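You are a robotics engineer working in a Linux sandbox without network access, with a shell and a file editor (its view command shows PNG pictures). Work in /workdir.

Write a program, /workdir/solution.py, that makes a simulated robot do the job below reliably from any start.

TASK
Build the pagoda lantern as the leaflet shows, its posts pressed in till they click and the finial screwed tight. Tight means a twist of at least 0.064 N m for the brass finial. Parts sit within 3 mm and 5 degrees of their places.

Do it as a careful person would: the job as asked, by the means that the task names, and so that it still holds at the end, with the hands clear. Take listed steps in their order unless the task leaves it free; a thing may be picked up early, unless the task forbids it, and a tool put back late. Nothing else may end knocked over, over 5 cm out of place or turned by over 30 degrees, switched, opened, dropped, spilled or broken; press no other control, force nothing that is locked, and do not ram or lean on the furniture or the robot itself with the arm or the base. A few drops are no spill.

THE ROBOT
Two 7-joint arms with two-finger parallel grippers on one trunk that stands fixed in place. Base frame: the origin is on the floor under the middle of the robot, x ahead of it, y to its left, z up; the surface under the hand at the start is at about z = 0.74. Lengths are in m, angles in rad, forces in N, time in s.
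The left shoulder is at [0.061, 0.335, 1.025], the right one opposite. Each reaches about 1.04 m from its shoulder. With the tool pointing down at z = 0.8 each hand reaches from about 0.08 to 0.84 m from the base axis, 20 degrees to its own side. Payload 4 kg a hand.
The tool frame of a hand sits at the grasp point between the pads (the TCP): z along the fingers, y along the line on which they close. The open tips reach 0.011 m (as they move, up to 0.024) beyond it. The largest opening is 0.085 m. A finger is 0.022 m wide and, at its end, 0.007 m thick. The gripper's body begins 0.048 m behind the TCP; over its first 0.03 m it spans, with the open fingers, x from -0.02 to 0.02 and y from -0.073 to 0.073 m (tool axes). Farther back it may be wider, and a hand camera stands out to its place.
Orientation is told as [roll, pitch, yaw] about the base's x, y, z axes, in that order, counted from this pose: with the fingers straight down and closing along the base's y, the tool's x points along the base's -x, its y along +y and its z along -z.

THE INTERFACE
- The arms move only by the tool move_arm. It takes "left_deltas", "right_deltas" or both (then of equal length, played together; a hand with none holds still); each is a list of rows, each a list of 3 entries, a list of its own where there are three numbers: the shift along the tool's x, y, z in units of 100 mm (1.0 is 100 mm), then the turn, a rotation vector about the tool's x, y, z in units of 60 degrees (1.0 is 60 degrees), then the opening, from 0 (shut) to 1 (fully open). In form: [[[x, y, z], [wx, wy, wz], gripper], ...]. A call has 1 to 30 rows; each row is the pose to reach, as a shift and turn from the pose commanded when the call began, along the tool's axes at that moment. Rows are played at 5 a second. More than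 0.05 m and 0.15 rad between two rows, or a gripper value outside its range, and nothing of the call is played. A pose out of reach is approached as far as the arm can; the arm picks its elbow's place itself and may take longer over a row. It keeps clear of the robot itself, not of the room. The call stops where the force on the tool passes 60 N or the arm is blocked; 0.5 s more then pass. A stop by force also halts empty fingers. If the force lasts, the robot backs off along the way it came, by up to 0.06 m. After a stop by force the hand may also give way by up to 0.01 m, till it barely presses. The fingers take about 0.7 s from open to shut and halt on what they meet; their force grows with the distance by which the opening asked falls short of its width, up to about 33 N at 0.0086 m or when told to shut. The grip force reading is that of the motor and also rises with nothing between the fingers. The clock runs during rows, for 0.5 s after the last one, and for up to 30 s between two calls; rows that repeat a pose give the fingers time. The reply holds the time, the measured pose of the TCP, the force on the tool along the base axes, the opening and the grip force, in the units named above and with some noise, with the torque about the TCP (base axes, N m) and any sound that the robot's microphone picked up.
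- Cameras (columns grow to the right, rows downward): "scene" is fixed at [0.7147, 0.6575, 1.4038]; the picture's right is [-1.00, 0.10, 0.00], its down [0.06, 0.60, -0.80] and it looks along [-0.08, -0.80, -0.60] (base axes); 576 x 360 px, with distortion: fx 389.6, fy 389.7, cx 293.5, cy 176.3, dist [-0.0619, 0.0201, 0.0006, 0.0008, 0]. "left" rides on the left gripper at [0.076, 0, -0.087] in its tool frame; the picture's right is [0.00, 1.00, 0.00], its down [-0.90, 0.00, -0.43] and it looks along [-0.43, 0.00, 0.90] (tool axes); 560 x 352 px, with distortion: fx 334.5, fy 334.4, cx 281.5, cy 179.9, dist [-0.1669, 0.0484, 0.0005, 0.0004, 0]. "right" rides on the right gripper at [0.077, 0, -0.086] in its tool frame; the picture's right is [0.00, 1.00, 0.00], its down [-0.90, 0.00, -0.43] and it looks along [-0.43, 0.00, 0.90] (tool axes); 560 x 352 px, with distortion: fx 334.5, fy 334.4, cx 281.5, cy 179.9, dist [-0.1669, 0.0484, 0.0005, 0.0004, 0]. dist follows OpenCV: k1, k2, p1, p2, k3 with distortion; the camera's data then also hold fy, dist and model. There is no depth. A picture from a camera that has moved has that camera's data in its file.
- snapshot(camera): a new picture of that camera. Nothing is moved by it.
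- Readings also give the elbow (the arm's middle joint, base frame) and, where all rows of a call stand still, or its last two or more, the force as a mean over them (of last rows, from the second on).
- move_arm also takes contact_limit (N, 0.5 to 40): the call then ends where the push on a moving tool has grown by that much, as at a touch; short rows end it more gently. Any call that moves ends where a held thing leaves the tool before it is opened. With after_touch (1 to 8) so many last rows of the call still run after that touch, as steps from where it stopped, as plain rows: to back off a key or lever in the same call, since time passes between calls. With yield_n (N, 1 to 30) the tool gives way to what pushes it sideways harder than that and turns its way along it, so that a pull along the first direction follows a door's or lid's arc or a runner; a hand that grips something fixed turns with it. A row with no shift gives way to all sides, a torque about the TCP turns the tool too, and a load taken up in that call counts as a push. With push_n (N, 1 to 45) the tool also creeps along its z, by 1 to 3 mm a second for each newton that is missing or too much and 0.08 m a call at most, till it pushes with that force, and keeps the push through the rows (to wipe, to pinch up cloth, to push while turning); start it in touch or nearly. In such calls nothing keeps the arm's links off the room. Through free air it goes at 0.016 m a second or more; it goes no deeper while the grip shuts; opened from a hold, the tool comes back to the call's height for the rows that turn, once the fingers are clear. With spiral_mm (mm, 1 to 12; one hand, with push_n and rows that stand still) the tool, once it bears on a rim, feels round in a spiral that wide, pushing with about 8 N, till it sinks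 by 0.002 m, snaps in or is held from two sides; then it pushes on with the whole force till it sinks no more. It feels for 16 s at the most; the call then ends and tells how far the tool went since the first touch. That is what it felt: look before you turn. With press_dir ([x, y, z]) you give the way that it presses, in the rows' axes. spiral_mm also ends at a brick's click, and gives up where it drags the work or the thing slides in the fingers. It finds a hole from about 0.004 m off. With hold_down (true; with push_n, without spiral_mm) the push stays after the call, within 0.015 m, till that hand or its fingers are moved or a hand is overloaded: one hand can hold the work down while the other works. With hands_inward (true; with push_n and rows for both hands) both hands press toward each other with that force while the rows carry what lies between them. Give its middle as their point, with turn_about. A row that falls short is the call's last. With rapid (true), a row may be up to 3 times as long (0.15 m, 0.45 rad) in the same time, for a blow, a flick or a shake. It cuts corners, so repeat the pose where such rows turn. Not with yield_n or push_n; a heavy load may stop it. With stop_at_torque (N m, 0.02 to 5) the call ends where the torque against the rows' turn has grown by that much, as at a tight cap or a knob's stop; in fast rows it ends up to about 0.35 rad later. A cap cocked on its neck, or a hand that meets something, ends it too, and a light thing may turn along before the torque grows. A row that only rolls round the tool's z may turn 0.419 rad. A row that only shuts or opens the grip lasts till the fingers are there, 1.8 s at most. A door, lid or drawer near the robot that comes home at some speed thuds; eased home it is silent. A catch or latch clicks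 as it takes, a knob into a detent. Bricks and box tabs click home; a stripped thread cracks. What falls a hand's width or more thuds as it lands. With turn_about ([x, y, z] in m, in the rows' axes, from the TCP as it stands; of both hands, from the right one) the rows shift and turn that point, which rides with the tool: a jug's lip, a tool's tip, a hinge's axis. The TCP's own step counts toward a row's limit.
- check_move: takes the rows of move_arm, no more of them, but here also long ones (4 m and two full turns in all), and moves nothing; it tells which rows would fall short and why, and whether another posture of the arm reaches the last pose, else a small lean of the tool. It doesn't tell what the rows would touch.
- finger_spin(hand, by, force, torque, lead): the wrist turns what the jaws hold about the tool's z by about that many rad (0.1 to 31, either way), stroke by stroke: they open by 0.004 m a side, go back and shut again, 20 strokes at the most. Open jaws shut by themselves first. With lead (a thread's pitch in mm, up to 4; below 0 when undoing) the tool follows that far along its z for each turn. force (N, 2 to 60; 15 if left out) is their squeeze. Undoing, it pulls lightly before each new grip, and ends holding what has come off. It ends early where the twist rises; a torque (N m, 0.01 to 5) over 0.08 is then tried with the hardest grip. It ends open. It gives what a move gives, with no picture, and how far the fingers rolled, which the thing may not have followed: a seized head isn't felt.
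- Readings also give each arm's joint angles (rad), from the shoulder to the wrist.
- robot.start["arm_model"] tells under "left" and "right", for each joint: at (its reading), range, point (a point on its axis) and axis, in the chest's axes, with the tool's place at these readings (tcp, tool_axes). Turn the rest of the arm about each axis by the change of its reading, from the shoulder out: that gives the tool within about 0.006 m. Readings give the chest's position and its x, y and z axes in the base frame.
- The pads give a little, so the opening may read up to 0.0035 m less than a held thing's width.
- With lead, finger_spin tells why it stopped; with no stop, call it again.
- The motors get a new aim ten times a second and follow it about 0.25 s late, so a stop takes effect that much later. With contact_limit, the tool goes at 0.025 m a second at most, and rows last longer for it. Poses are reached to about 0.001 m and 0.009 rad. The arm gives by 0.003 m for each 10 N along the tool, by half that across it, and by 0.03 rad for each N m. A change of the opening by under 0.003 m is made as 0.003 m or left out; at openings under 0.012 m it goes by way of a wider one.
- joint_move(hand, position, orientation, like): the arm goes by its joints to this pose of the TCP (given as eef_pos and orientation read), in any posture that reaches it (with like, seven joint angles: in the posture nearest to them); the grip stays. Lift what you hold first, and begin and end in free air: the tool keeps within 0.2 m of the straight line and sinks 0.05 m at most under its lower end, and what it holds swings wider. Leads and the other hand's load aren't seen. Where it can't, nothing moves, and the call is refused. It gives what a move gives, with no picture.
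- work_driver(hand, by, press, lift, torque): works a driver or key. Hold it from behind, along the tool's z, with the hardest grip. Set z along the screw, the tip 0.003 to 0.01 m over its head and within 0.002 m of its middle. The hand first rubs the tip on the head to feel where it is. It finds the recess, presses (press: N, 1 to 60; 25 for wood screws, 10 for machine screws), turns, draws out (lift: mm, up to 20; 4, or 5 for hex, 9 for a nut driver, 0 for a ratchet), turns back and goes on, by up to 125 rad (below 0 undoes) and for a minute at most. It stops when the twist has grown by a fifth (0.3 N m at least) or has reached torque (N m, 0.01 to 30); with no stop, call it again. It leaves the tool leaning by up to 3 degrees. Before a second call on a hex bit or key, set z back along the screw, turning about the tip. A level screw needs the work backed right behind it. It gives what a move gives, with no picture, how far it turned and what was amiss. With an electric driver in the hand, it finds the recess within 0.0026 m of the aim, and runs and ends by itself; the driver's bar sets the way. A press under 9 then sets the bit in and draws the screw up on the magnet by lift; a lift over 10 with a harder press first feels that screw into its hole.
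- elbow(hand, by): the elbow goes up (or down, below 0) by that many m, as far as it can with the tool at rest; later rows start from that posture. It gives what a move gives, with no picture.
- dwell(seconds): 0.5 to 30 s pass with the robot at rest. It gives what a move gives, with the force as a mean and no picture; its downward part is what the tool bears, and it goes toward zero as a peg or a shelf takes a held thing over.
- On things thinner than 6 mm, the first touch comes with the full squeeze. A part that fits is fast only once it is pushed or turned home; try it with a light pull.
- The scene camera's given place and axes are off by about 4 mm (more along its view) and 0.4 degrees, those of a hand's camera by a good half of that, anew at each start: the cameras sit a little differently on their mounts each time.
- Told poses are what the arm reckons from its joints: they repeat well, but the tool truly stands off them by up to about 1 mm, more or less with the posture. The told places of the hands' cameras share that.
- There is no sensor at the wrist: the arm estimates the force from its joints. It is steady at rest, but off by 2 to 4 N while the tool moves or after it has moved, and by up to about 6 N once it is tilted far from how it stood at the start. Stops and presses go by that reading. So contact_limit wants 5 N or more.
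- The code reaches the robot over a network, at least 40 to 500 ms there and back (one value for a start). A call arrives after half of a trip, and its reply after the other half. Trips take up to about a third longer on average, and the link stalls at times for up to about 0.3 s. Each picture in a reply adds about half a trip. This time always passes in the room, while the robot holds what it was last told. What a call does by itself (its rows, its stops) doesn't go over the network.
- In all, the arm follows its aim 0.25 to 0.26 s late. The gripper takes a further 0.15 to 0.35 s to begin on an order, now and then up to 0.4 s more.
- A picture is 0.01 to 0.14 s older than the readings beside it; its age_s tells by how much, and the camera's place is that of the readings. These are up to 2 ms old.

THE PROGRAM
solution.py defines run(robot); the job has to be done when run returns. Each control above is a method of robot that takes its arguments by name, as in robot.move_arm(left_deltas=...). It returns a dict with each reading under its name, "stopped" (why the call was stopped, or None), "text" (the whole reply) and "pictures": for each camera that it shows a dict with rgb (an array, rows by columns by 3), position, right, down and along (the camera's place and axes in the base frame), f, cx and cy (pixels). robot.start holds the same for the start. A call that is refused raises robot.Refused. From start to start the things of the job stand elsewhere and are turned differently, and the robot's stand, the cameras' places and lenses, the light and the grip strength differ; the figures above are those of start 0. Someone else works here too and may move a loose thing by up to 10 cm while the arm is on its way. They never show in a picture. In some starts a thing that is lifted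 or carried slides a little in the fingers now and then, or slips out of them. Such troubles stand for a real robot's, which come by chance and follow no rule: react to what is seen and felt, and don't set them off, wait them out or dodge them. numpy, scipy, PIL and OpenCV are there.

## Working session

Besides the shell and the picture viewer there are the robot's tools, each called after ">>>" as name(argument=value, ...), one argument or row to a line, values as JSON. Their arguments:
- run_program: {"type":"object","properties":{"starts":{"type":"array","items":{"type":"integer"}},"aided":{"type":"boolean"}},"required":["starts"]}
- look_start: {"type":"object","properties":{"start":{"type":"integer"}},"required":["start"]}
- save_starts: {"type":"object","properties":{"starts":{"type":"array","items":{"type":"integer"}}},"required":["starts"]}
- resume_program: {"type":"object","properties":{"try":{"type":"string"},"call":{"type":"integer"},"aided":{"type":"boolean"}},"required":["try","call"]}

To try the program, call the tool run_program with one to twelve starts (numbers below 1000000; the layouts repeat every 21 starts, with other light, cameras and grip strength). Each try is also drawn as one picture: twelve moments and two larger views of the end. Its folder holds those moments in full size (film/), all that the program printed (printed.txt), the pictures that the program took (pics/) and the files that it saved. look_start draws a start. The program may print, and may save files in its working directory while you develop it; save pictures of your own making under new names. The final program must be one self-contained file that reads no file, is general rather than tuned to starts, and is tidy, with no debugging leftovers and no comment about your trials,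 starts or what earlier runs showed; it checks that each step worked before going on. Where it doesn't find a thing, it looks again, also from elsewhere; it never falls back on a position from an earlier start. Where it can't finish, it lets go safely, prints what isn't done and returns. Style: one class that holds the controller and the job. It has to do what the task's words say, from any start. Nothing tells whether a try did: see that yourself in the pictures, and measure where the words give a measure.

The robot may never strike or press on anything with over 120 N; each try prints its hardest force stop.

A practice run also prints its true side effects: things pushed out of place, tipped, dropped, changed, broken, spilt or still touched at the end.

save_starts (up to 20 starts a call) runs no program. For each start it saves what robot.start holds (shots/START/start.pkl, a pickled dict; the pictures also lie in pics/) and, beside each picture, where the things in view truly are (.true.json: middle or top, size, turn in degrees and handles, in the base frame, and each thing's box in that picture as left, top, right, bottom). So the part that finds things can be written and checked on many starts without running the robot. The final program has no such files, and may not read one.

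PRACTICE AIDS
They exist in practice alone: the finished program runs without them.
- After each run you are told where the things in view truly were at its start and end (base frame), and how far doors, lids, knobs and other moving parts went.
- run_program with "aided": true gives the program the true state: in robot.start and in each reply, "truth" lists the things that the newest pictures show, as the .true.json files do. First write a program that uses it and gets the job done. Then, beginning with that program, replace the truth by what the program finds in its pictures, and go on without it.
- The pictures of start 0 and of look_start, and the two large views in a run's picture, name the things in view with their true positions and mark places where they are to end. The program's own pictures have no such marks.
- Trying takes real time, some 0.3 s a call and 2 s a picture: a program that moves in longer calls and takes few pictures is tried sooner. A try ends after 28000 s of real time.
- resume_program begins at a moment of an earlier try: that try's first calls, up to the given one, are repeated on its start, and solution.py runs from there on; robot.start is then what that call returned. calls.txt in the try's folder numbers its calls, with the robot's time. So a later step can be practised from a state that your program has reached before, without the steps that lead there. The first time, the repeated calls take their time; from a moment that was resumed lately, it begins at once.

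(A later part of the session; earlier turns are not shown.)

```bash
cd /workdir; cat src/e_job.py
```

```text
    # ---------------------------------------------------------------- handling the parts

    def take(self, plan):
        """Looks at a thing from just above and grips it there; tells whether the plan still suited it."""
        hand, thing, rule = plan.hand, plan.thing, plan.rule
        expected = thing.pose @ plan.grip
        self.travel(hand, raised(expected, 0.045), rule.gap)
        self.confirm(thing, self.look(hand))
        target = thing.pose @ plan.grip
        if distance(target, expected) > 0.008 or abs(target[:3, :3] - expected[:3, :3]).max() > 0.15:
            return False
        self.move(hand, raised(target, self.aim[hand][2, 3] - target[2, 3]))
        if all(self.feel(hand, target, 7.0, 0.005) and self.aim[hand][2, 3] > target[2, 3] + 0.002 for _ in range(2)):
            raise Setback(f"something is in the way of the {thing.kind}")
        error = np.linalg.inv(target) @ self.measured(hand)
        if abs(self.jaws(hand, 0.0) - rule.width) > min(0.005, 0.65 * rule.width):
            self.jaws(hand, rule.gap)
            raise Setback(f"the fingers missed the {thing.kind}")
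        self.held = Record(hand=hand, thing=thing, origin=thing.pose, holder=thing.holder, rule=rule,
                           grip=plan.grip @ pose(error[0, 3], 0.0, error[2, 3], lean=error[2, 0]))
        thing.holder = None
        self.gauge(self.look(hand))
        return True

    def gauge(self, view, may_have_slid=False):
        """Measures in a picture how the held thing sits in the hand; its height changes only for a clear slide."""
        thing, before = self.held.thing, self.held.thing.pose
        if not (may_have_slid and self.locate(thing, [view], SLIDING) and before[2, 3] - thing.pose[2, 3] > 0.0022):
            thing.pose = before
            self.locate(thing, [view], FLAT_ON_PADS if thing.kind == "pane" else IN_PLACE, 0.003)
        self.held.grip = np.linalg.inv(thing.pose) @ view.tool

    def let_go(self, where):
        """Opens the jaws round a thing that has come to rest at a pose, and lifts the hand off it."""
        hand, thing, rule, self.held = self.held.hand, self.held.thing, self.held.rule, None
        thing.pose, thing.last_held = where, where[:2, 3]
        self.jaws(hand, rule.gap)
        self.move(hand, raised(self.aim[hand], 0.045), 0.015)

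    def line_up(self, goal):
        """Holds the thing's foot steady at a pose in free air."""
        hand, grip = self.held.hand, self.held.grip
        self.move(hand, goal @ grip)
        for _ in range(3):
            error = goal[:3, 3] - (self.measured(hand) @ np.linalg.inv(grip))[:3, 3]
            if np.hypot(*error[:2]) < 0.0004:
                break
            self.play(hand, [pose(*(0.8 * error)) @ self.aim[hand]] * 2)

    def descend(self, goal):
        """Lowers the held thing straight down till it bears, and tells how far that is above a goal."""
        hand = self.held.hand
        self.feel(hand, raised(self.aim[hand], -self.shortfall(goal) - 0.006))
        return self.shortfall(goal)

    def shortfall(self, goal):
        return self.measured(self.held.hand)[2, 3] - (goal @ self.held.grip)[2, 3]

    def lower(self, goal, entry=0.0, snag=np.inf, push=6):
        """Lowers the held thing into a goal, feeling round at its mouth if need be; tells how far it stays above."""
        self.line_up(raised(goal, entry + self.held.rule.slide + 0.004))
        if self.descend(goal) > snag:
            self.push(self.held.hand, push, 5)
        if self.shortfall(goal) > snag:
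            self.push(self.held.hand, push, 3, spiral_mm=5)
        for _ in range(2):
            if 0.015 < self.shortfall(goal) < entry - 0.015:
                self.descend(goal)
        return self.shortfall(goal)

    def set_down(self, goal):
        """Carries the held thing to a pose on the table or in its block, and leaves it there."""
        self.travel(self.held.hand, goal @ self.held.grip)
        if self.held.thing.kind in ("post", "pane") and upright(goal):
            self.lower(goal, 0.02, 0.009)
        else:
            self.lower(goal)
        self.let_go(goal)

    def put_aside(self, thing, stopovers, later):
        """Puts a thing down at the stopover that costs least in all; tells whether there is a way."""
        plan = self.plan([thing], stopovers, self.things, later)
        if plan and self.take(plan):
            self.set_down(stopovers[plan.goal])
        return plan is not None

    def fetch(self, kind):
        """Takes a part in a grip that suits a free seat, by way of the table if need be, and tells that seat."""
        for _ in range(8):
            parts = self.loose(kind, self.things)
            strays = [part for part in parts if part.holder is None]
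            plan = self.next_plan(strays or parts, self.things)
            if strays and (plan is None or (plan.cost > STOPOVER + 1 and kind == "votive")):
                goals = self.plinth.pose @ np.concatenate(self.free_seats(kind, self.things))
                others = [other for other in self.things if other is not strays[0]]
                if self.put_aside(strays[0], *self.stopovers(strays[0], goals, others)):
                    continue
            if plan is None and all(np.linalg.norm(middle(stray) - middle(self.plinth)) > 0.12 for stray in strays):
                plan = self.next_plan(parts, self.things)
            if plan is None:
                break
            if kind == "roof":
                self.confirm(self.plinth, self.view_of(plan.hand, self.plinth))
            if self.take(plan):
                return plan.seat
        raise Setback(f"the hands can't bring the {kind} to its place")

    def look_over(self, seat):
        self.travel(self.held.hand, self.plinth.pose @ seat @ self.held.grip)
        return self.look(self.held.hand)

    def aim_at(self, seat):
        """Carries the held part above a seat, looks at both, and tells where that seat truly is.

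        A pane that isn't seen as it was gripped may hang from the very fingertips, and is gripped anew first.
        """
        kind = self.held.thing.kind
        view = self.look_over(seat)
        if kind == "pane" and not self.locate(self.held.thing, [view], FLAT_ON_PADS, 0.003, 0.6):
            view = self.regrip_pane(seat)
        if kind in ("votive", "roof", "finial"):
            self.gauge(view, may_have_slid=True)
        if kind == "finial":
            roof = next(thing for thing in self.things if thing.kind == "roof")
            self.confirm(roof, view)
            return pose(*(roof.pose[:2, 3] - self.plinth.pose[:2, 3])) @ self.plinth.pose @ seat
        if kind != "roof":
            self.confirm(self.plinth, view)
        return self.plinth.pose @ seat

    def sound_post(self, goal):
        """Touches the plinth beside a socket with the held post, to learn how far it has slid in the fingers."""
        beside = pose(*0.25 * (self.plinth.pose[:2, 3] - goal[:2, 3]), PARTS["post"].entry) @ goal
        self.move(self.held.hand, raised(self.aim[self.held.hand], 0.025), 0.01)
        self.held.grip = pose(z=self.lower(beside)) @ self.held.grip

    def gauge_swing(self, view):
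        """Measures in a picture how far the held post has swung about the line on which the fingers close."""
        post, pads = self.held.thing, view.tool @ pose(z=fingertip(GRIPS["post"].width) - PAD)
        swung = pads @ pose(lean=np.arange(-12, 13) / 60) @ np.linalg.inv(pads) @ post.pose
        self.best_fit(post, swung, [view], IN_PLACE, 0.002)
        self.held.grip = np.linalg.inv(post.pose) @ view.tool

    def regrip_pane(self, seat):
        """Stands the held pane on the table between the fingers, and takes it square and at its full depth again.

        It is then carried back above its seat and measured there in a picture, which is returned.
        """
        held, hand = self.held, self.held.hand
        others = [thing for thing in self.things if thing is not held.thing]
        places = pose(*self.spots(others, 4).T[:, :, None], TABLE, np.arange(16) * np.pi / 8).reshape(-1, 4, 4)
        place = places[self.handling(GRIPS["pane"], places, held.grip[None], others)[HANDS.index(hand)].argmin()]
        rule, held.rule = held.rule, copy(held.rule)
        held.rule.slide += GRIPS["pane"].slide
        self.travel(hand, place @ held.grip)
        self.descend(place)
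        self.push(hand, 6, 3)
        for step in (0.008, np.inf):
            self.jaws(hand, 0.013)
            self.trim(hand, 1.0)
            self.move(hand, raised(place @ held.grip, max(self.shortfall(place) - step, 0)), 0.005)
            self.jaws(hand, 0.0)
        held.grip, held.rule = np.linalg.inv(place) @ self.measured(hand), rule
        view = self.look_over(seat)
        self.locate(held.thing, [view], 3 * FLAT_ON_PADS)
        held.grip = np.linalg.inv(held.thing.pose) @ view.tool
        return view

    def insert(self, kind):
        """Fetches a part and puts it into a seat; it is let go only once it is felt to be in."""
        seat, rule = self.fetch(kind), PARTS[kind]
        part = self.held.thing
        for _ in range(4):
            goal = self.aim_at(seat)
            self.clicked = False
            short = self.lower(goal, rule.entry, rule.snag, rule.push)
            if -0.004 < short < rule.short or self.clicked:
                part.holder, part.home = self.plinth, kind == "post" and self.clicked
                part.short = THREAD_LENGTH if kind == "finial" else short
                self.let_go(goal)
                return
            if kind == "post":
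                self.sound_post(self.plinth.pose @ seat)
                self.travel(self.held.hand, raised(self.held.origin, 0.02) @ self.held.grip)
                self.gauge_swing(self.look(self.held.hand))
            elif kind == "pane":
                self.regrip_pane(seat)
        raise Setback(f"the {kind} doesn't go into its place")

    def press(self, part, forces):
        """Presses on a part's top with shut fingers, harder until it clicks; tells how far it stood too high."""
        top = placed(part.pose, np.array([[0, 0, BOXES[part.kind][0][3]]]))[0]
        yaws = np.arange(-6, 7) / 4
        if part.kind == "pane":
            yaws = yaw_of(part.pose) + np.array([-0.7, 0.0, 0.7, np.pi - 0.7, np.pi, np.pi + 0.7])
        yaw, lean = (a.ravel() for a in np.meshgrid(yaws, [0.0, 0.15, 0.25, 0.35, 0.45]))
        tip = pose(np.where(lean > 0, PAD - 0.001, 0.0), 0.0, -fingertip(0.0))
        hand, target = self.easiest(tool(*top, yaw, lean) @ tip, [other for other in self.things if other is not part])
        self.travel(hand, raised(target, 0.02 if part.kind == "post" else 0.05), 0.0)
        self.clicked = False
        self.feel(hand, raised(target, -0.008), 6.0, 0.003)
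        height = self.measured(hand)[2, 3] - target[2, 3]
        for force in forces:
            if height > -0.004 and not self.clicked:
                self.push(hand, force, 6)
        give = GIVE * abs(self.reading[hand + "_contact_force"][2])
        self.move(hand, raised(target, max(height, 0) + give + 0.02), 0.01)
        self.trim(hand, 1.0)
        if height < -0.004:
            part.holder = None
            raise Setback(f"the {part.kind} is not in its place")
        return height

    # ---------------------------------------------------------------- the steps of the job

    def bring_plinth_into_reach(self):
        """Slides the empty plinth a little by its ring if one of its sides is out of reach."""
        if self.rehearse(self.plinth.pose)[0] < 4.5:
            return
        for place in self.plinth_places()[:25]:
            if self.plan([self.plinth], place[None], self.things) and self.rehearse(place)[0] < 4:
                break
        else:
            return
        for _ in range(3):
            plan = self.plan([self.plinth], place[None], self.things)
            if plan and self.take(plan):
                self.move(plan.hand, raised(self.aim[plan.hand], 0.002))
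                self.move(plan.hand, raised(place @ self.held.grip, 0.002), 0.005)
                self.feel(plan.hand, raised(place @ self.held.grip, -0.001))
                self.let_go(place)
                self.confirm(self.plinth, self.look(plan.hand))
                if self.rehearse(self.plinth.pose)[0] < 6:
                    return

    def clear_finial(self):
        """Lays the finial aside beforehand if the finished lantern would be in the way of the hand."""
        finial = self.loose("finial", self.things)[0]
        later = [thing for thing in self.rehearse(self.plinth.pose)[1] if thing.kind != "finial"]
        for _ in range(3):
            stopovers, cost = self.stopovers(finial, self.plinth.pose @ seats("finial")[0], later)
            waiting = self.plan([finial], stopovers, later, cost)
            now = self.plan([finial], stopovers, self.things, cost)
            if now is None or (waiting and waiting.cost < now.cost + 1):
                return
            self.put_aside(finial, stopovers, cost)

    def active_hand(self):
        return max(HANDS, key=lambda hand: distance(self.aim[hand], self.rest_pose(hand)))

    def finish_post(self, post):
        """Presses a post in till it clicks."""
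        self.press(post, (15, 25, 35, 45))
        if not self.clicked:
            raise Setback("a post doesn't click")

    def finish_pane(self, pane):
        """Checks a pane, and pushes it down its grooves if it was let go above its seat."""
        self.finish_resting(pane)
        if pane.short > 0.002 and not any(self.press(pane, (8,)) < 0.002 for _ in range(3)):
            raise Setback("a pane doesn't go down its grooves")

    def finish_finial(self, finial):
        """Runs the finial down in strokes about its own axis, for which the tool may lean, and tightens it."""
        rule, stroke = GRIPS["finial"], 1.05
        hand = self.nearest_hand(finial)
        facing = self.bearing(hand, finial.pose)

        def grip(yaw, lean):
            point = finial.pose[:3, 3] + rule.height * UP
            return tool(*point, facing + yaw, lean) @ pose(z=PAD - fingertip(rule.width))

        def least_lean(yaws, rise):
            for lean in np.arange(13) / 20:
                if np.isfinite(self.strain(hand, raised(grip(yaws, lean), rise))).all():
                    return lean
            raise Setback("the finial is out of reach")

        def turn(yaw, lean, **options):
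            now = tool_numbers(self.aim[hand], facing)[3:5] - (facing, 0)
            count = int(np.hypot(yaw - now[0], lean - now[1]) / 0.13) + 1
            first, *others = grip(*np.linspace(now, (yaw, lean), count + 1)[1:].T)
            return self.play(hand, [*self.line(hand, self.aim[hand], first), *others], **options)

        lean = max(least_lean(np.array([-stroke, stroke]), 0.01), least_lean(0.0, 0.05))
        self.travel(hand, raised(grip(0.0, lean), 0.045), rule.gap)
        self.confirm(finial, self.look(hand))
        self.move(hand, raised(grip(0.0, lean), 0.04))
        self.feel(hand, grip(0.0, lean), 7.0)
        for _ in range(50):
            turn(stroke, lean)
            self.trim(hand, 0.5)
            if self.jaws(hand, 0.021) < 0.0235:
                finial.holder = None
                raise Setback("the finial is off its stud")
            stopped = turn(-stroke, lean, stop_at_torque=0.15)
            advance = (stroke + facing - tool_numbers(self.aim[hand], facing)[3]) * THREAD_PITCH / (2 * np.pi)
            finial.pose = raised(finial.pose, -np.clip(finial.short, 0, advance))
            finial.short -= advance
            self.jaws(hand, rule.gap)
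            if finial.short < THREAD_PITCH * (0.5 if stopped else -0.1):
                turn(0.0, least_lean(0.0, 0.0))
                if self.tighten(hand) and self.tighten(hand):
                    break
        else:
            raise Setback("the finial doesn't come tight")
        turn(0.0, lean)
        self.move(hand, raised(grip(0.0, lean), 0.045))
        if not self.locate(finial, [self.look(hand)]):
            raise Setback("the tightened finial is not seen in its place")

    def tighten(self, hand):
        """Twists the finial on, and tells whether it stood firm against more than the twist wanted."""
        stopped = self.call("finger_spin", hand=hand, by=0.7, lead=THREAD_PITCH * 1e3, torque=TIGHT)
        self.aim[hand] = self.measured(hand)
        return stopped and "torque asked for" in self.reading["stopped"]

    def finish_resting(self, part):
        """Checks that a part which has just been let go is seen in its place."""
        self.confirm(part, self.look(self.active_hand()))

    def assemble(self):
        """Goes on with the leaflet's steps from wherever the lantern has got to."""
        if len(self.group(self.plinth)) == 1:
            self.bring_plinth_into_reach()
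        if self.loose("roof", self.things):
            self.clear_finial()
        finishes = {"post": self.finish_post, "pane": self.finish_pane, "finial": self.finish_finial}
        for kind in PARTS:
            while not all(thing.home for thing in self.things if thing.kind == kind):
                part = next((part for part in self.group(self.plinth) if part.kind == kind and not part.home), None)
                if part is None:
                    self.insert(kind)
                else:
                    finishes.get(kind, self.finish_resting)(part)
                    part.home = True

    def free_hands(self):
        """Puts back what is held or, failing that, sets it down where it is."""
        held = self.held
        if held:
            try:
                self.set_down(held.origin)
                held.thing.holder = held.holder
            finally:
                if self.held:
                    self.descend(held.origin)
                    self.let_go(self.measured(held.hand) @ np.linalg.inv(held.grip))

    def undone(self):
        return [thing.kind for thing in self.things if thing.kind in PARTS and not thing.home]

    def build(self):
        """Does the job, looking the table over anew after each setback, and leaves the hands empty and clear."""
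        setbacks = []
        while self.undone() and setbacks.count(len(self.undone())) < PATIENCE:
            try:
                if self.bare is None:
                    for hand in HANDS:
                        self.swing(hand, self.rest_pose(hand))
                self.free_hands()
                self.survey(len(setbacks))
                self.assemble()
            except (Setback, self.robot.Refused) as trouble:
                print("Setback:", trouble)
                setbacks.append(len(self.undone()))
        for step in (self.free_hands, lambda: self.rest("left"), lambda: self.rest("right")):
            try:
                step()
            except (Setback, self.robot.Refused) as trouble:
                print("Setback:", trouble)
        print("Not done: " + ", ".join(self.undone()) if self.undone() else "Done: the lantern is built.")


def run(robot):
    LanternBuilder(robot).build()
```

```bash
cd /workdir; ls runs | tail -15; for s in 174 175 181 185; do echo == $s; ls runs/051_start$s; cat runs/051_start$s/printed.txt; done; cat dev/mkresume.py; cat dev/log.py; cat dev/slip.py dev/slip2.py; cat dev/lib2.py
```

```text
050_start171
050_start172
050_start173
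051_start174
051_start175
051_start176
051_start177
051_start178
051_start179
051_start180
051_start181
051_start182
051_start183
051_start184
051_start185
== 174
calls.txt
film
film.png
pics
printed.txt
solution.py
Setback: the post slipped out of the fingers
Setback: the post is no longer where it was
Setback: the post is no longer where it was
Setback: the post is no longer where it was
Setback: the post is no longer where it was
Setback: the post is no longer where it was
Setback: the post is no longer where it was
Not done: roof, votive, finial, post, post, pane, pane, pane, pane
== 175
calls.txt
film
film.png
pics
printed.txt
solution.py
Setback: the finial slipped out of the fingers
Setback: the hands can't bring the finial to its place
Setback: the hands can't bring the finial to its place
Setback: the hands can't bring the finial to its place
Setback: the hands can't bring the finial to its place
Setback: the hands can't bring the finial to its place
Setback: the hands can't bring the finial to its place
Setback: the hands can't bring the finial to its place
Not done: finial
== 181
calls.txt
film
film.png
pics
printed.txt
solution.py
Setback: the pane slipped out of the fingers
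Setback: the pane is not to be seen
Setback: the pane is not to be seen
Setback: the pane is not to be seen
Setback: the pane is not to be seen
Setback: the pane is not to be seen
Setback: the pane is not to be seen
Not done: roof, finial, pane, pane, pane, pane
== 185
calls.txt
film
film.png
pics
printed.txt
solution.py
Setback: the finial slipped out of the fingers
Setback: the hands can't bring the finial to its place
Setback: the hands can't bring the finial to its place
Setback: the hands can't bring the finial to its place
Setback: the hands can't bring the finial to its place
Setback: the hands can't bring the finial to its place
Setback: the hands can't bring the finial to its place
Setback: the hands can't bring the finial to its place
Not done: finial
"""usage: mkresume.py run n [stop]  -> dev/resume_tail.py ; state at view n (held part above its seat)"""
import sys,base64,zlib; sys.path.insert(0,'/workdir/dev')
from lib2 import *
run,n=sys.argv[1],int(sys.argv[2]); stop=len(sys.argv)>3
d=pickle.load(open('/workdir/runs/%s/v%03d.pkl'%(run,n),'rb')); p=pickle.load(open('/workdir/runs/%s/v%03d.pkl'%(run,n-1),'rb'))
st=pickle.load(open([f for f in sorted(glob.glob('/workdir/runs/%s/state*.pk'%run)) if int(f[-6:-3])<=n][-1],'rb'))
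v=d['view']; S=dict(things=d['things'],held=d['held'],mount=d['mount'],balance=d['balance'],hand=v['hand'],rig=np.linalg.inv(v['told'])@v['tool'],origin=p['things'][d['held'][0]][1],clutter=st['clutter'],bare=st['bare'],shoulder=st['shoulder'])
open('/workdir/dev/resume_tail.py','w').write('''
import base64,zlib
_ST=_pk.loads(zlib.decompress(base64.b64decode(%r)))
def _init(s,robot):
    S=_ST; s.robot=robot; s.reading=robot.start; s.shoulder=S['shoulder']; s.aim={h:s.measured(h) for h in HANDS}
    s.opening={h:FULL_OPENING for h in HANDS}; s.opening[S['hand']]=0.0
    s.rig={S['hand']:S['rig']}; s.mount=S['mount']; s.balance=S['balance']; s.reach=REACH; s.clicked=False
    s.things=[Record(kind=k,pose=p,holder=h,home=m,last_held=None,short=0) for k,p,h,m in S['things']]
    for t in s.things:
        if t.holder is not None: t.holder=s.things[t.holder]
    s.plinth=s.things[0]; s.clutter=S['clutter']; s.bare=S['bare']
    t=s.things[S['held'][0]]
    s.held=Record(hand=S['hand'],thing=t,grip=S['held'][1],origin=S['origin'],holder=[o for o in s.things if o.kind==t.kind+' block'][0],rule=(OTHER_GRIPS if S['held'][1][2,3]<0.08 else GRIPS)['pane'])
    ss=np.concatenate(seats(t.kind)); w=s.plinth.pose@ss; seat=ss[np.argmin(distance(w,t.pose)+abs(w[:,:3,:3]-t.pose[:3,:3]).sum((1,2)))]
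    s.fetch=lambda k:seat
    try:
        s.insert(t.kind); s.finish_pane(t); t.home=True; print('Done with the held part')
    except Setback as e: print('Setback',e)
    del s.fetch
    if %r: s.build=lambda:None
LanternBuilder.__init__=_init
'''%(base64.b64encode(zlib.compress(pickle.dumps(S))),stop))


import pickle as _pk, time as _tm, builtins as _bi
_log=open('log.txt','w',buffering=1); _S=Record(n=0,truth=[],b=None,depth=0)
np.set_printoptions(suppress=True,linewidth=200)
def print(*a):
    _bi.print(*a,file=_log)
    if str(a[0]).startswith(('Not','Done','Setback')): _bi.print(*a)
def _wrap(name,show):
    f=getattr(LanternBuilder,name)
    def g(self,*a,**k):
        _S.b=self; r=f(self,*a,**k); s=show(self,r,*a,**k)
        if s: print('%6.1f'%self.reading['time_s'],name,s)
        return r
    setattr(LanternBuilder,name,g)
def _call(self,r,control,**k):
    if control=='snapshot': return
    x=[l[:110] for l in self.reading['text'].split('\n') if not l.startswith(('left_','right_','left j','right j','chest','time_s')) and 'changed by as much' not in l and 'grown by' not in l]
    return x and control+' '+str(x)
_wrap('call',_call)
_q=open('q.txt','w',buffering=1)
def _cq(s,r,control,**k):
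    h=k.get('hand') or k.get('camera') or ('left' if 'left_deltas' in k else 'right')
    _bi.print(h,s.reading['time_s'],*s.reading[h+'_joint angles'],*tool_numbers(s.measured(h)).round(4),s.reading[h+'_opening'],*s.reading[h+'_contact_force'],file=_q)
_wrap('call',_cq)
_NAMES={'lantern plinth':'plinth','grooved post':'post','post block':'post block','fretwork pane':'pane','pane block':'pane block','pink votive':'votive','pagoda roof':'roof','brass finial':'finial'}
class _Robot:
    def __init__(s,r): s._r=r
    def __getattr__(s,n): return getattr(s._r,n)
    def snapshot(s,**k):
        r=s._r.snapshot(**k); _S.truth=r.get('truth') or []; return r
def _look(s,v,hand):
    _S.n+=1; v.n=_S.n; v.truth=_S.truth
    _pk.dump(dict(view={**vars(v),'rgb':v.rgb.astype(np.uint8)},time=s.reading['time_s'],mount=dict(s.mount),balance=dict(s.balance),
      things=[(t.kind,t.pose,None if t.holder is None else [o is t.holder for o in s.things].index(True),t.home) for t in s.things],
      held=s.held and ([o is s.held.thing for o in s.things].index(True),s.held.grip)),open('v%03d.pkl'%_S.n,'wb'))
_wrap('look',_look)
def _err(t,views):
    c=placed(t.pose,np.array([[0,0,BOXES[t.kind][-1][3]/2]]))[0]
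    ts=[x for v in views for x in v.truth if _NAMES.get(x['name'])==t.kind]
    if not ts: return ''
    x=min(ts,key=lambda x:np.linalg.norm(c-x['centre'])); return 'err %s tilt %s'%(((c-x['centre'])*1e3).round(1),x['tilt'])
_fit=LanternBuilder.fit
def _f(s,t,views,slack,*a,**k):
    b=t.pose; q=_fit(s,t,views,slack,*a,**k)
    if (q>0.3 or len(views)==1) and slack is not ANYHOW: print('%6.1f'%s.reading['time_s'],'  fit v%d'%views[-1].n,t.kind,'q %.2f'%q,'d',((t.pose[:3,3]-b[:3,3])*1e3).round(1),_err(t,views))
    return q
LanternBuilder.fit=_f
_wrap('calibrate',lambda s,r,v:' '.join('%s %s %s'%(h,(s.mount[h][:3,3]*1e3).round(1),(Rotation.from_matrix(s.mount[h][:3,:3]).as_rotvec()*1e3).round(1)) for h in HANDS))
def _map(s,r,v):
    h=s.heights(s.things); im=np.dstack([np.clip((h-TABLE)*1700,0,255),s.bare*120,(s.clutter>TABLE)*160]).astype(np.uint8); cv2.imwrite('map%03d.png'%_S.n,im[::-1,::-1])
    _pk.dump(dict(things=[(t.kind,t.pose,None if t.holder is None else [o is t.holder for o in s.things].index(True),t.home) for t in s.things],clutter=s.clutter,bare=s.bare,shoulder=s.shoulder),open('state%03d.pk'%_S.n,'wb'))
    return 'cpu %.0f'%_tm.process_time()
_wrap('map_table',_map)
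_wrap('take',lambda s,r,p:'%s %s %s cost %.1f %s op %.4f cpu %.0f'%(p.thing.kind,p.hand,r,p.cost,tool_numbers(s.aim[p.hand]).round(3).tolist(),s.reading[p.hand+'_opening'],_tm.process_time()))
_wrap('descend',lambda s,r,g:'short %.1f off %s'%(r*1e3,(((s.measured(s.held.hand)@np.linalg.inv(s.held.grip))[:2,3]-g[:2,3])*1e3).round(1)))
_wrap('lower',lambda s,r,*a,**k:'%s short %.1f %s'%(s.held.thing.kind,r*1e3,tool_numbers(s.aim[s.held.hand]).round(3).tolist()))
_wrap('press',lambda s,r,p,*a:'%s height %.1f %s'%(p.kind,r*1e3,s.clicked))
_wrap('push',lambda s,r,h,f,*a,**k:'%s F %s'%(f,s.reading[h+'_contact_force']))
_wrap('put_aside',lambda s,r,t,*a:'%s -> %s %s up %.2f'%(t.kind,r,t.pose[:3,3].round(3),t.pose[2,2]))
_wrap('bring_plinth_into_reach',lambda s,r:'%s %.2f cpu %.0f'%(s.plinth.pose[:3,3].round(3),yaw_of(s.plinth.pose),_tm.process_time()))
_wrap('unwind',lambda s,r,h:'%s q %s'%(h,s.reading[h+'_joint angles']))
_wrap('pin_down',lambda s,r,t,v:'%s %.2f up %.2f %s %s'%(t.kind,r,t.pose[2,2],middle(t).round(3),_err(t,v)))
_wrap('find',lambda s,r,t,v:s.bare is not None and '%s %s'%(t.kind,r))
_run=run
def run(robot):
    try: _run(_Robot(robot))
    except Exception:
        import traceback; print(traceback.format_exc()); _bi.print('CRASH',traceback.format_exc()[-300:])
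_wrap('regrip_pane',lambda s,r,*a:'op %s'%s.reading[s.held.hand+'_opening'])

# ---- dev: emulated slips.  _S.drop = row of the next carry at which the jaws loosen
_S.drop=None
_play=LanternBuilder.play
def _p(s,hand,poses,**o):
    if _S.drop is None or not s.held or o or len(poses)<4 or s.held.thing.kind=='plinth': return _play(s,hand,poses,**o)
    k=min(_S.drop,len(poses)-1,24); _S.drop=None
    part=np.array(list(poses[:k+3])+[poses[min(k+2,len(poses)-1)]]*2)
    w=GRIPS[s.held.thing.kind].width+0.004
    rows=[[(10*st[:3,3]).tolist(),(Rotation.from_matrix(st[:3,:3]).as_rotvec()*3/np.pi).tolist(),(0.0 if i<k-1 else w/FULL_OPENING)] for i,st in enumerate(np.linalg.inv(s.aim[hand])@part)]
    s.call('move_arm',**{hand+'_deltas':rows}); s.aim[hand]=s.measured(hand)
    print('EMULATED drop of',s.held.thing.kind,'row',k,tool_numbers(s.aim[hand]).round(3))
    _play(s,hand,[s.aim[hand]]*4)
    return True
LanternBuilder.play=_p
def _rng(s): return np.random.default_rng(int(s.robot.start['pictures']['left']['rgb'].sum())%100000)

# ---- dev: one emulated slip per listed kind
_take=LanternBuilder.take
def _t(s,plan):
    if not hasattr(_S,'todo'):
        _S.rng=_rng(s); _S.todo={k:int(_S.rng.integers(n)) for k,n in _KINDS.items()}
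    r=_take(s,plan); k=plan.thing.kind
    if r and k in _S.todo:
        _S.todo[k]-=1
        if _S.todo[k]==-1: _S.drop=int(_S.rng.integers(5,12))
    return r
LanternBuilder.take=_t
import sys,pickle,os,glob
os.environ['OMP_NUM_THREADS']='1'
sys.path.insert(0,'/workdir/dev')
import numpy as np, cv2
np.set_printoptions(suppress=True,linewidth=200,precision=4)
import final as F
from final import *
def load(run,n):
    d=pickle.load(open('/workdir/runs/%s/v%03d.pkl'%(run,n),'rb'))
    v=Record(**d['view']); v.rgb=v.rgb.astype(np.float32)
    b=LanternBuilder.__new__(LanternBuilder)
    b.things=[Record(kind=k,pose=p,holder=h,home=m,last_held=None,short=0) for k,p,h,m in d['things']]
    for t in b.things:
        if t.holder is not None: t.holder=b.things[t.holder]
    b.plinth=b.things[0]; b.mount=d['mount']; b.balance=d['balance']; b.reading={'time_s':d['time']}
    b.held=d['held'] and Record(hand=v.hand,thing=b.things[d['held'][0]],grip=d['held'][1])
    return b,v
def draw(b,v,things,scale=2,col=(0,0,255)):
    im=cv2.resize(v.rgb.astype(np.uint8)[...,::-1],None,fx=scale,fy=scale,interpolation=cv2.INTER_CUBIC).copy()
    m=b.outline(v,things)
    for p in m.pixels: cv2.circle(im,tuple(int(x) for x in ((p+.5)*scale-.5).round()),1,col,-1)
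    return im
```

```bash
cd /workdir; head -c 1500 runs/051_start175/calls.txt; wc runs/051_start175/calls.txt
```

```text
1 7.3 s joint_move
2 14.4 s joint_move
3 18.7 s move_arm
4 18.8 s snapshot
5 21.6 s move_arm
6 21.8 s snapshot
7 25.1 s move_arm
8 25.2 s snapshot
9 27.9 s move_arm
10 28.1 s snapshot
11 30.6 s move_arm
12 34.8 s move_arm
13 35.0 s snapshot
14 37.7 s move_arm
15 37.8 s snapshot
16 41.1 s move_arm
17 41.3 s snapshot
18 44.0 s move_arm
19 44.1 s snapshot
20 51.5 s move_arm
21 51.6 s snapshot
22 55.0 s move_arm
23 55.1 s snapshot
24 57.3 s move_arm
25 57.4 s snapshot
26 60.7 s move_arm
27 60.9 s snapshot
28 67.3 s move_arm
29 68.3 s move_arm
30 73.0 s move_arm
31 75.0 s move_arm
32 75.2 s snapshot
33 78.1 s move_arm
34 78.2 s snapshot
35 80.4 s move_arm
36 80.5 s snapshot
37 83.5 s move_arm
38 83.6 s snapshot
39 118.3 s move_arm
40 119.9 s move_arm
41 125.4 s move_arm
42 127.0 s move_arm
43 128.8 s move_arm
44 128.9 s snapshot
45 129.9 s move_arm
46 132.9 s move_arm
47 134.7 s move_arm
48 134.9 s snapshot
49 138.5 s move_arm
50 142.6 s move_arm
51 144.8 s move_arm
52 144.9 s snapshot
53 147.7 s move_arm
54 147.8 s snapshot
55 151.2 s move_arm
56 151.3 s snapshot
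57 154.0 s move_arm
58 154.2 s snapshot
59 156.7 s move_arm
60 160.9 s move_arm
61 161.1 s snapshot
62 163.8 s move_arm
63 163.9 s snapshot
64 167.2 s move_arm
65 167.4 s snapshot
66 170.1 s move_arm
67 170.2 s snapshot
68 184.1 s move_arm
69 188.5 s move_arm
70 188.7 s snapshot
71 191.9 s move_arm
72 192.1 s snapshot
73 194.2 s move_arm
74 194.4 s snapshot
75 197.5 s move_arm
76 197.6 s snapshot
77 210.9 s move_arm
78 2 392 1568 8093 runs/051_start175/calls.txt
```

```bash
cd /workdir; cat dev/mont.py; ls runs/051_start175/pics | grep png | tr '\n' ' '; echo; ls runs/051_start185/pics | grep png | tr '\n' ' '; sed -n 76,100p runs/051_start175/calls.txt | tr '\n' ';'; echo; sed -n 36,100p runs/051_start185/calls.txt | tr '\n' ';'; cat runs/051_start175/pics/044_left.json; nproc
```

```text
import cv2,numpy as np,sys
# usage: mont.py out scale cols [rot] files...
out=sys.argv[1]; sc=float(sys.argv[2]); cols=int(sys.argv[3]); fs=sys.argv[4:]
rot=fs[0]=='rot'
if rot: fs=fs[1:]
ims=[]
for f in fs:
    im=cv2.imread(f)
    if rot: im=im[::-1,::-1].copy()
    im=cv2.resize(im,None,fx=sc,fy=sc,interpolation=cv2.INTER_CUBIC if sc>=1 else cv2.INTER_AREA)
    if ims and im.shape!=ims[0].shape: im=cv2.resize(im,ims[0].shape[1::-1])
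    cv2.putText(im,f.split('/')[-1][:-4],(5,16),0,0.5,(0,0,255),1); ims.append(im)
while len(ims)%cols: ims.append(np.zeros_like(ims[0]))
cv2.imwrite(out,np.vstack([np.hstack(ims[i:i+cols]) for i in range(0,len(ims),cols)]))
000_left.png 000_right.png 000_scene.png 006_right.png 009_right.png 011_right.png 014_right.png 018_left.png 020_left.png 023_left.png 025_left.png 028_left.png 030_left.png 033_left.png 035_left.png 042_right.png 045_right.png 047_right.png 050_right.png 058_left.png 063_left.png 068_left.png 070_left.png 073_left.png 075_left.png 079_right.png 081_right.png 083_right.png 086_right.png 090_left.png 092_left.png 095_left.png 097_left.png 102_left.png 106_left.png 109_left.png 126_left.png 130_left.png 133_left.png 154_right.png 158_right.png 160_right.png 176_right.png 180_right.png 182_right.png 202_left.png 206_left.png 208_left.png 215_left.png 218_left.png 222_left.png 225_left.png 234_left.png 236_left.png 241_left.png 243_left.png 253_left.png 255_left.png 259_left.png 261_left.png 271_left.png 279_left.png 284_left.png 286_left.png 298_left.png 303_right.png 306_right.png 311_right.png 313_right.png 321_right.png 324_right.png 326_right.png 328_right.png 331_right.png 335_left.png 337_left.png 339_left.png 341_left.png 343_left.png 345_left.png 348_left.png 350_left.png 353_right.png 355_right.png 357_right.png 359_right.png 361_right.png 363_right.png 366_right.png 368_right.png 371_left.png 373_left.png 375_left.png 377_left.png 379_left.png 381_left.png 383_left.png 386_left.png 389_right.png 391_right.png 393_right.png 395_right.png 397_right.png 399_right.png 401_right.png 407_right.png 410_left.png 412_left.png 414_left.png 419_left.png 421_left.png 424_left.png 426_left.png 428_left.png 431_right.png 433_right.png 435_right.png 437_right.png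 
000_left.png 000_right.png 000_scene.png 006_right.png 009_right.png 011_right.png 014_right.png 018_left.png 020_left.png 023_left.png 025_left.png 028_left.png 030_left.png 033_left.png 035_left.png 042_right.png 045_right.png 047_right.png 050_right.png 054_right.png 059_right.png 064_right.png 066_right.png 069_right.png 071_right.png 075_left.png 077_left.png 079_left.png 082_left.png 087_right.png 089_right.png 092_right.png 094_right.png 100_left.png 105_left.png 107_left.png 125_left.png 130_left.png 132_left.png 150_right.png 154_right.png 157_right.png 171_right.png 175_right.png 177_right.png 193_left.png 197_left.png 199_left.png 205_left.png 212_right.png 216_right.png 218_right.png 226_right.png 231_left.png 236_left.png 238_left.png 244_left.png 246_left.png 251_left.png 253_left.png 263_left.png 265_left.png 269_left.png 271_left.png 281_left.png 287_right.png 291_right.png 295_right.png 297_right.png 302_right.png 305_right.png 307_right.png 310_right.png 312_right.png 316_left.png 318_left.png 320_left.png 322_left.png 325_left.png 327_left.png 329_left.png 331_left.png 334_right.png 336_right.png 338_right.png 340_right.png 343_right.png 345_right.png 347_right.png 349_right.png 352_left.png 354_left.png 356_left.png 358_left.png 361_left.png 363_left.png 365_left.png 367_left.png 370_right.png 372_right.png 374_right.png 376_right.png 378_right.png 381_right.png 383_right.png 388_right.png 391_left.png 393_left.png 395_left.png 401_left.png 403_left.png 405_left.png 407_left.png 409_left.png 412_right.png 414_right.png 416_right.png 419_right.png 76 197.6 s snapshot;77 210.9 s move_arm;78 211.8 s move_arm;79 214.2 s move_arm;80 214.3 s snapshot;81 216.0 s move_arm;82 218.4 s move_arm;83 220.2 s move_arm;84 220.4 s snapshot;85 224.7 s move_arm;86 224.8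 s snapshot;87 226.0 s move_arm;88 227.0 s move_arm;89 228.1 s move_arm;90 229.1 s move_arm;91 231.9 s move_arm;92 233.6 s move_arm;93 235.0 s move_arm;94 237.3 s move_arm;95 239.1 s move_arm;96 241.9 s move_arm;97 243.8 s move_arm;98 245.2 s move_arm;99 249.3 s move_arm;100 251.2 s move_arm;
36 82.3 s snapshot;37 85.6 s move_arm;38 85.8 s snapshot;39 118.7 s move_arm;40 120.6 s move_arm;41 120.7 s snapshot;42 121.8 s move_arm;43 124.2 s move_arm;44 125.9 s move_arm;45 126.1 s snapshot;46 128.1 s move_arm;47 132.6 s move_arm;48 134.7 s move_arm;49 134.8 s snapshot;50 137.6 s move_arm;51 137.7 s snapshot;52 141.1 s move_arm;53 141.2 s snapshot;54 144.0 s move_arm;55 144.2 s snapshot;56 146.8 s move_arm;57 151.1 s move_arm;58 151.2 s snapshot;59 154.0 s move_arm;60 154.1 s snapshot;61 157.5 s move_arm;62 157.6 s snapshot;63 160.4 s move_arm;64 160.6 s snapshot;65 175.0 s move_arm;66 179.7 s move_arm;67 180.7 s move_arm;68 180.9 s snapshot;69 184.1 s move_arm;70 184.3 s snapshot;71 186.8 s move_arm;72 186.9 s snapshot;73 190.1 s move_arm;74 190.3 s snapshot;75 204.9 s move_arm;76 209.6 s move_arm;77 212.0 s move_arm;78 213.9 s move_arm;79 214.0 s snapshot;80 215.6 s move_arm;81 218.3 s move_arm;82 220.1 s move_arm;83 220.4 s snapshot;84 223.8 s move_arm;85 223.9 s snapshot;86 225.1 s move_arm;87 226.2 s move_arm;88 227.3 s move_arm;89 228.4 s move_arm;90 230.7 s move_arm;91 232.4 s move_arm;92 233.8 s move_arm;93 235.9 s move_arm;94 237.9 s move_arm;95 240.5 s move_arm;96 242.3 s move_arm;97 244.2 s move_arm;98 245.9 s move_arm;99 249.7 s move_arm;100 251.6 s move_arm;2cat: runs/051_start175/pics/044_left.json: No such file or directory
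```

```bash
cd /workdir; P=runs/051_start175/pics; Q=runs/051_start185/pics; python3 dev/mont.py view/a.png 1 3 $P/{042,045,047,050}_right.png $P/{058,063,068,070}_left.png $P/{090,092,095,097}_left.png $Q/{050,054,059,064}_right.png $Q/{089,094}_right.png; ls $P | head -20
```

```text
000_left.json
000_left.png
000_right.json
000_right.png
000_scene.json
000_scene.png
006_right.json
006_right.png
009_right.json
009_right.png
011_right.json
011_right.png
014_right.json
014_right.png
018_left.json
018_left.png
020_left.json
020_left.png
023_left.json
023_left.png
```

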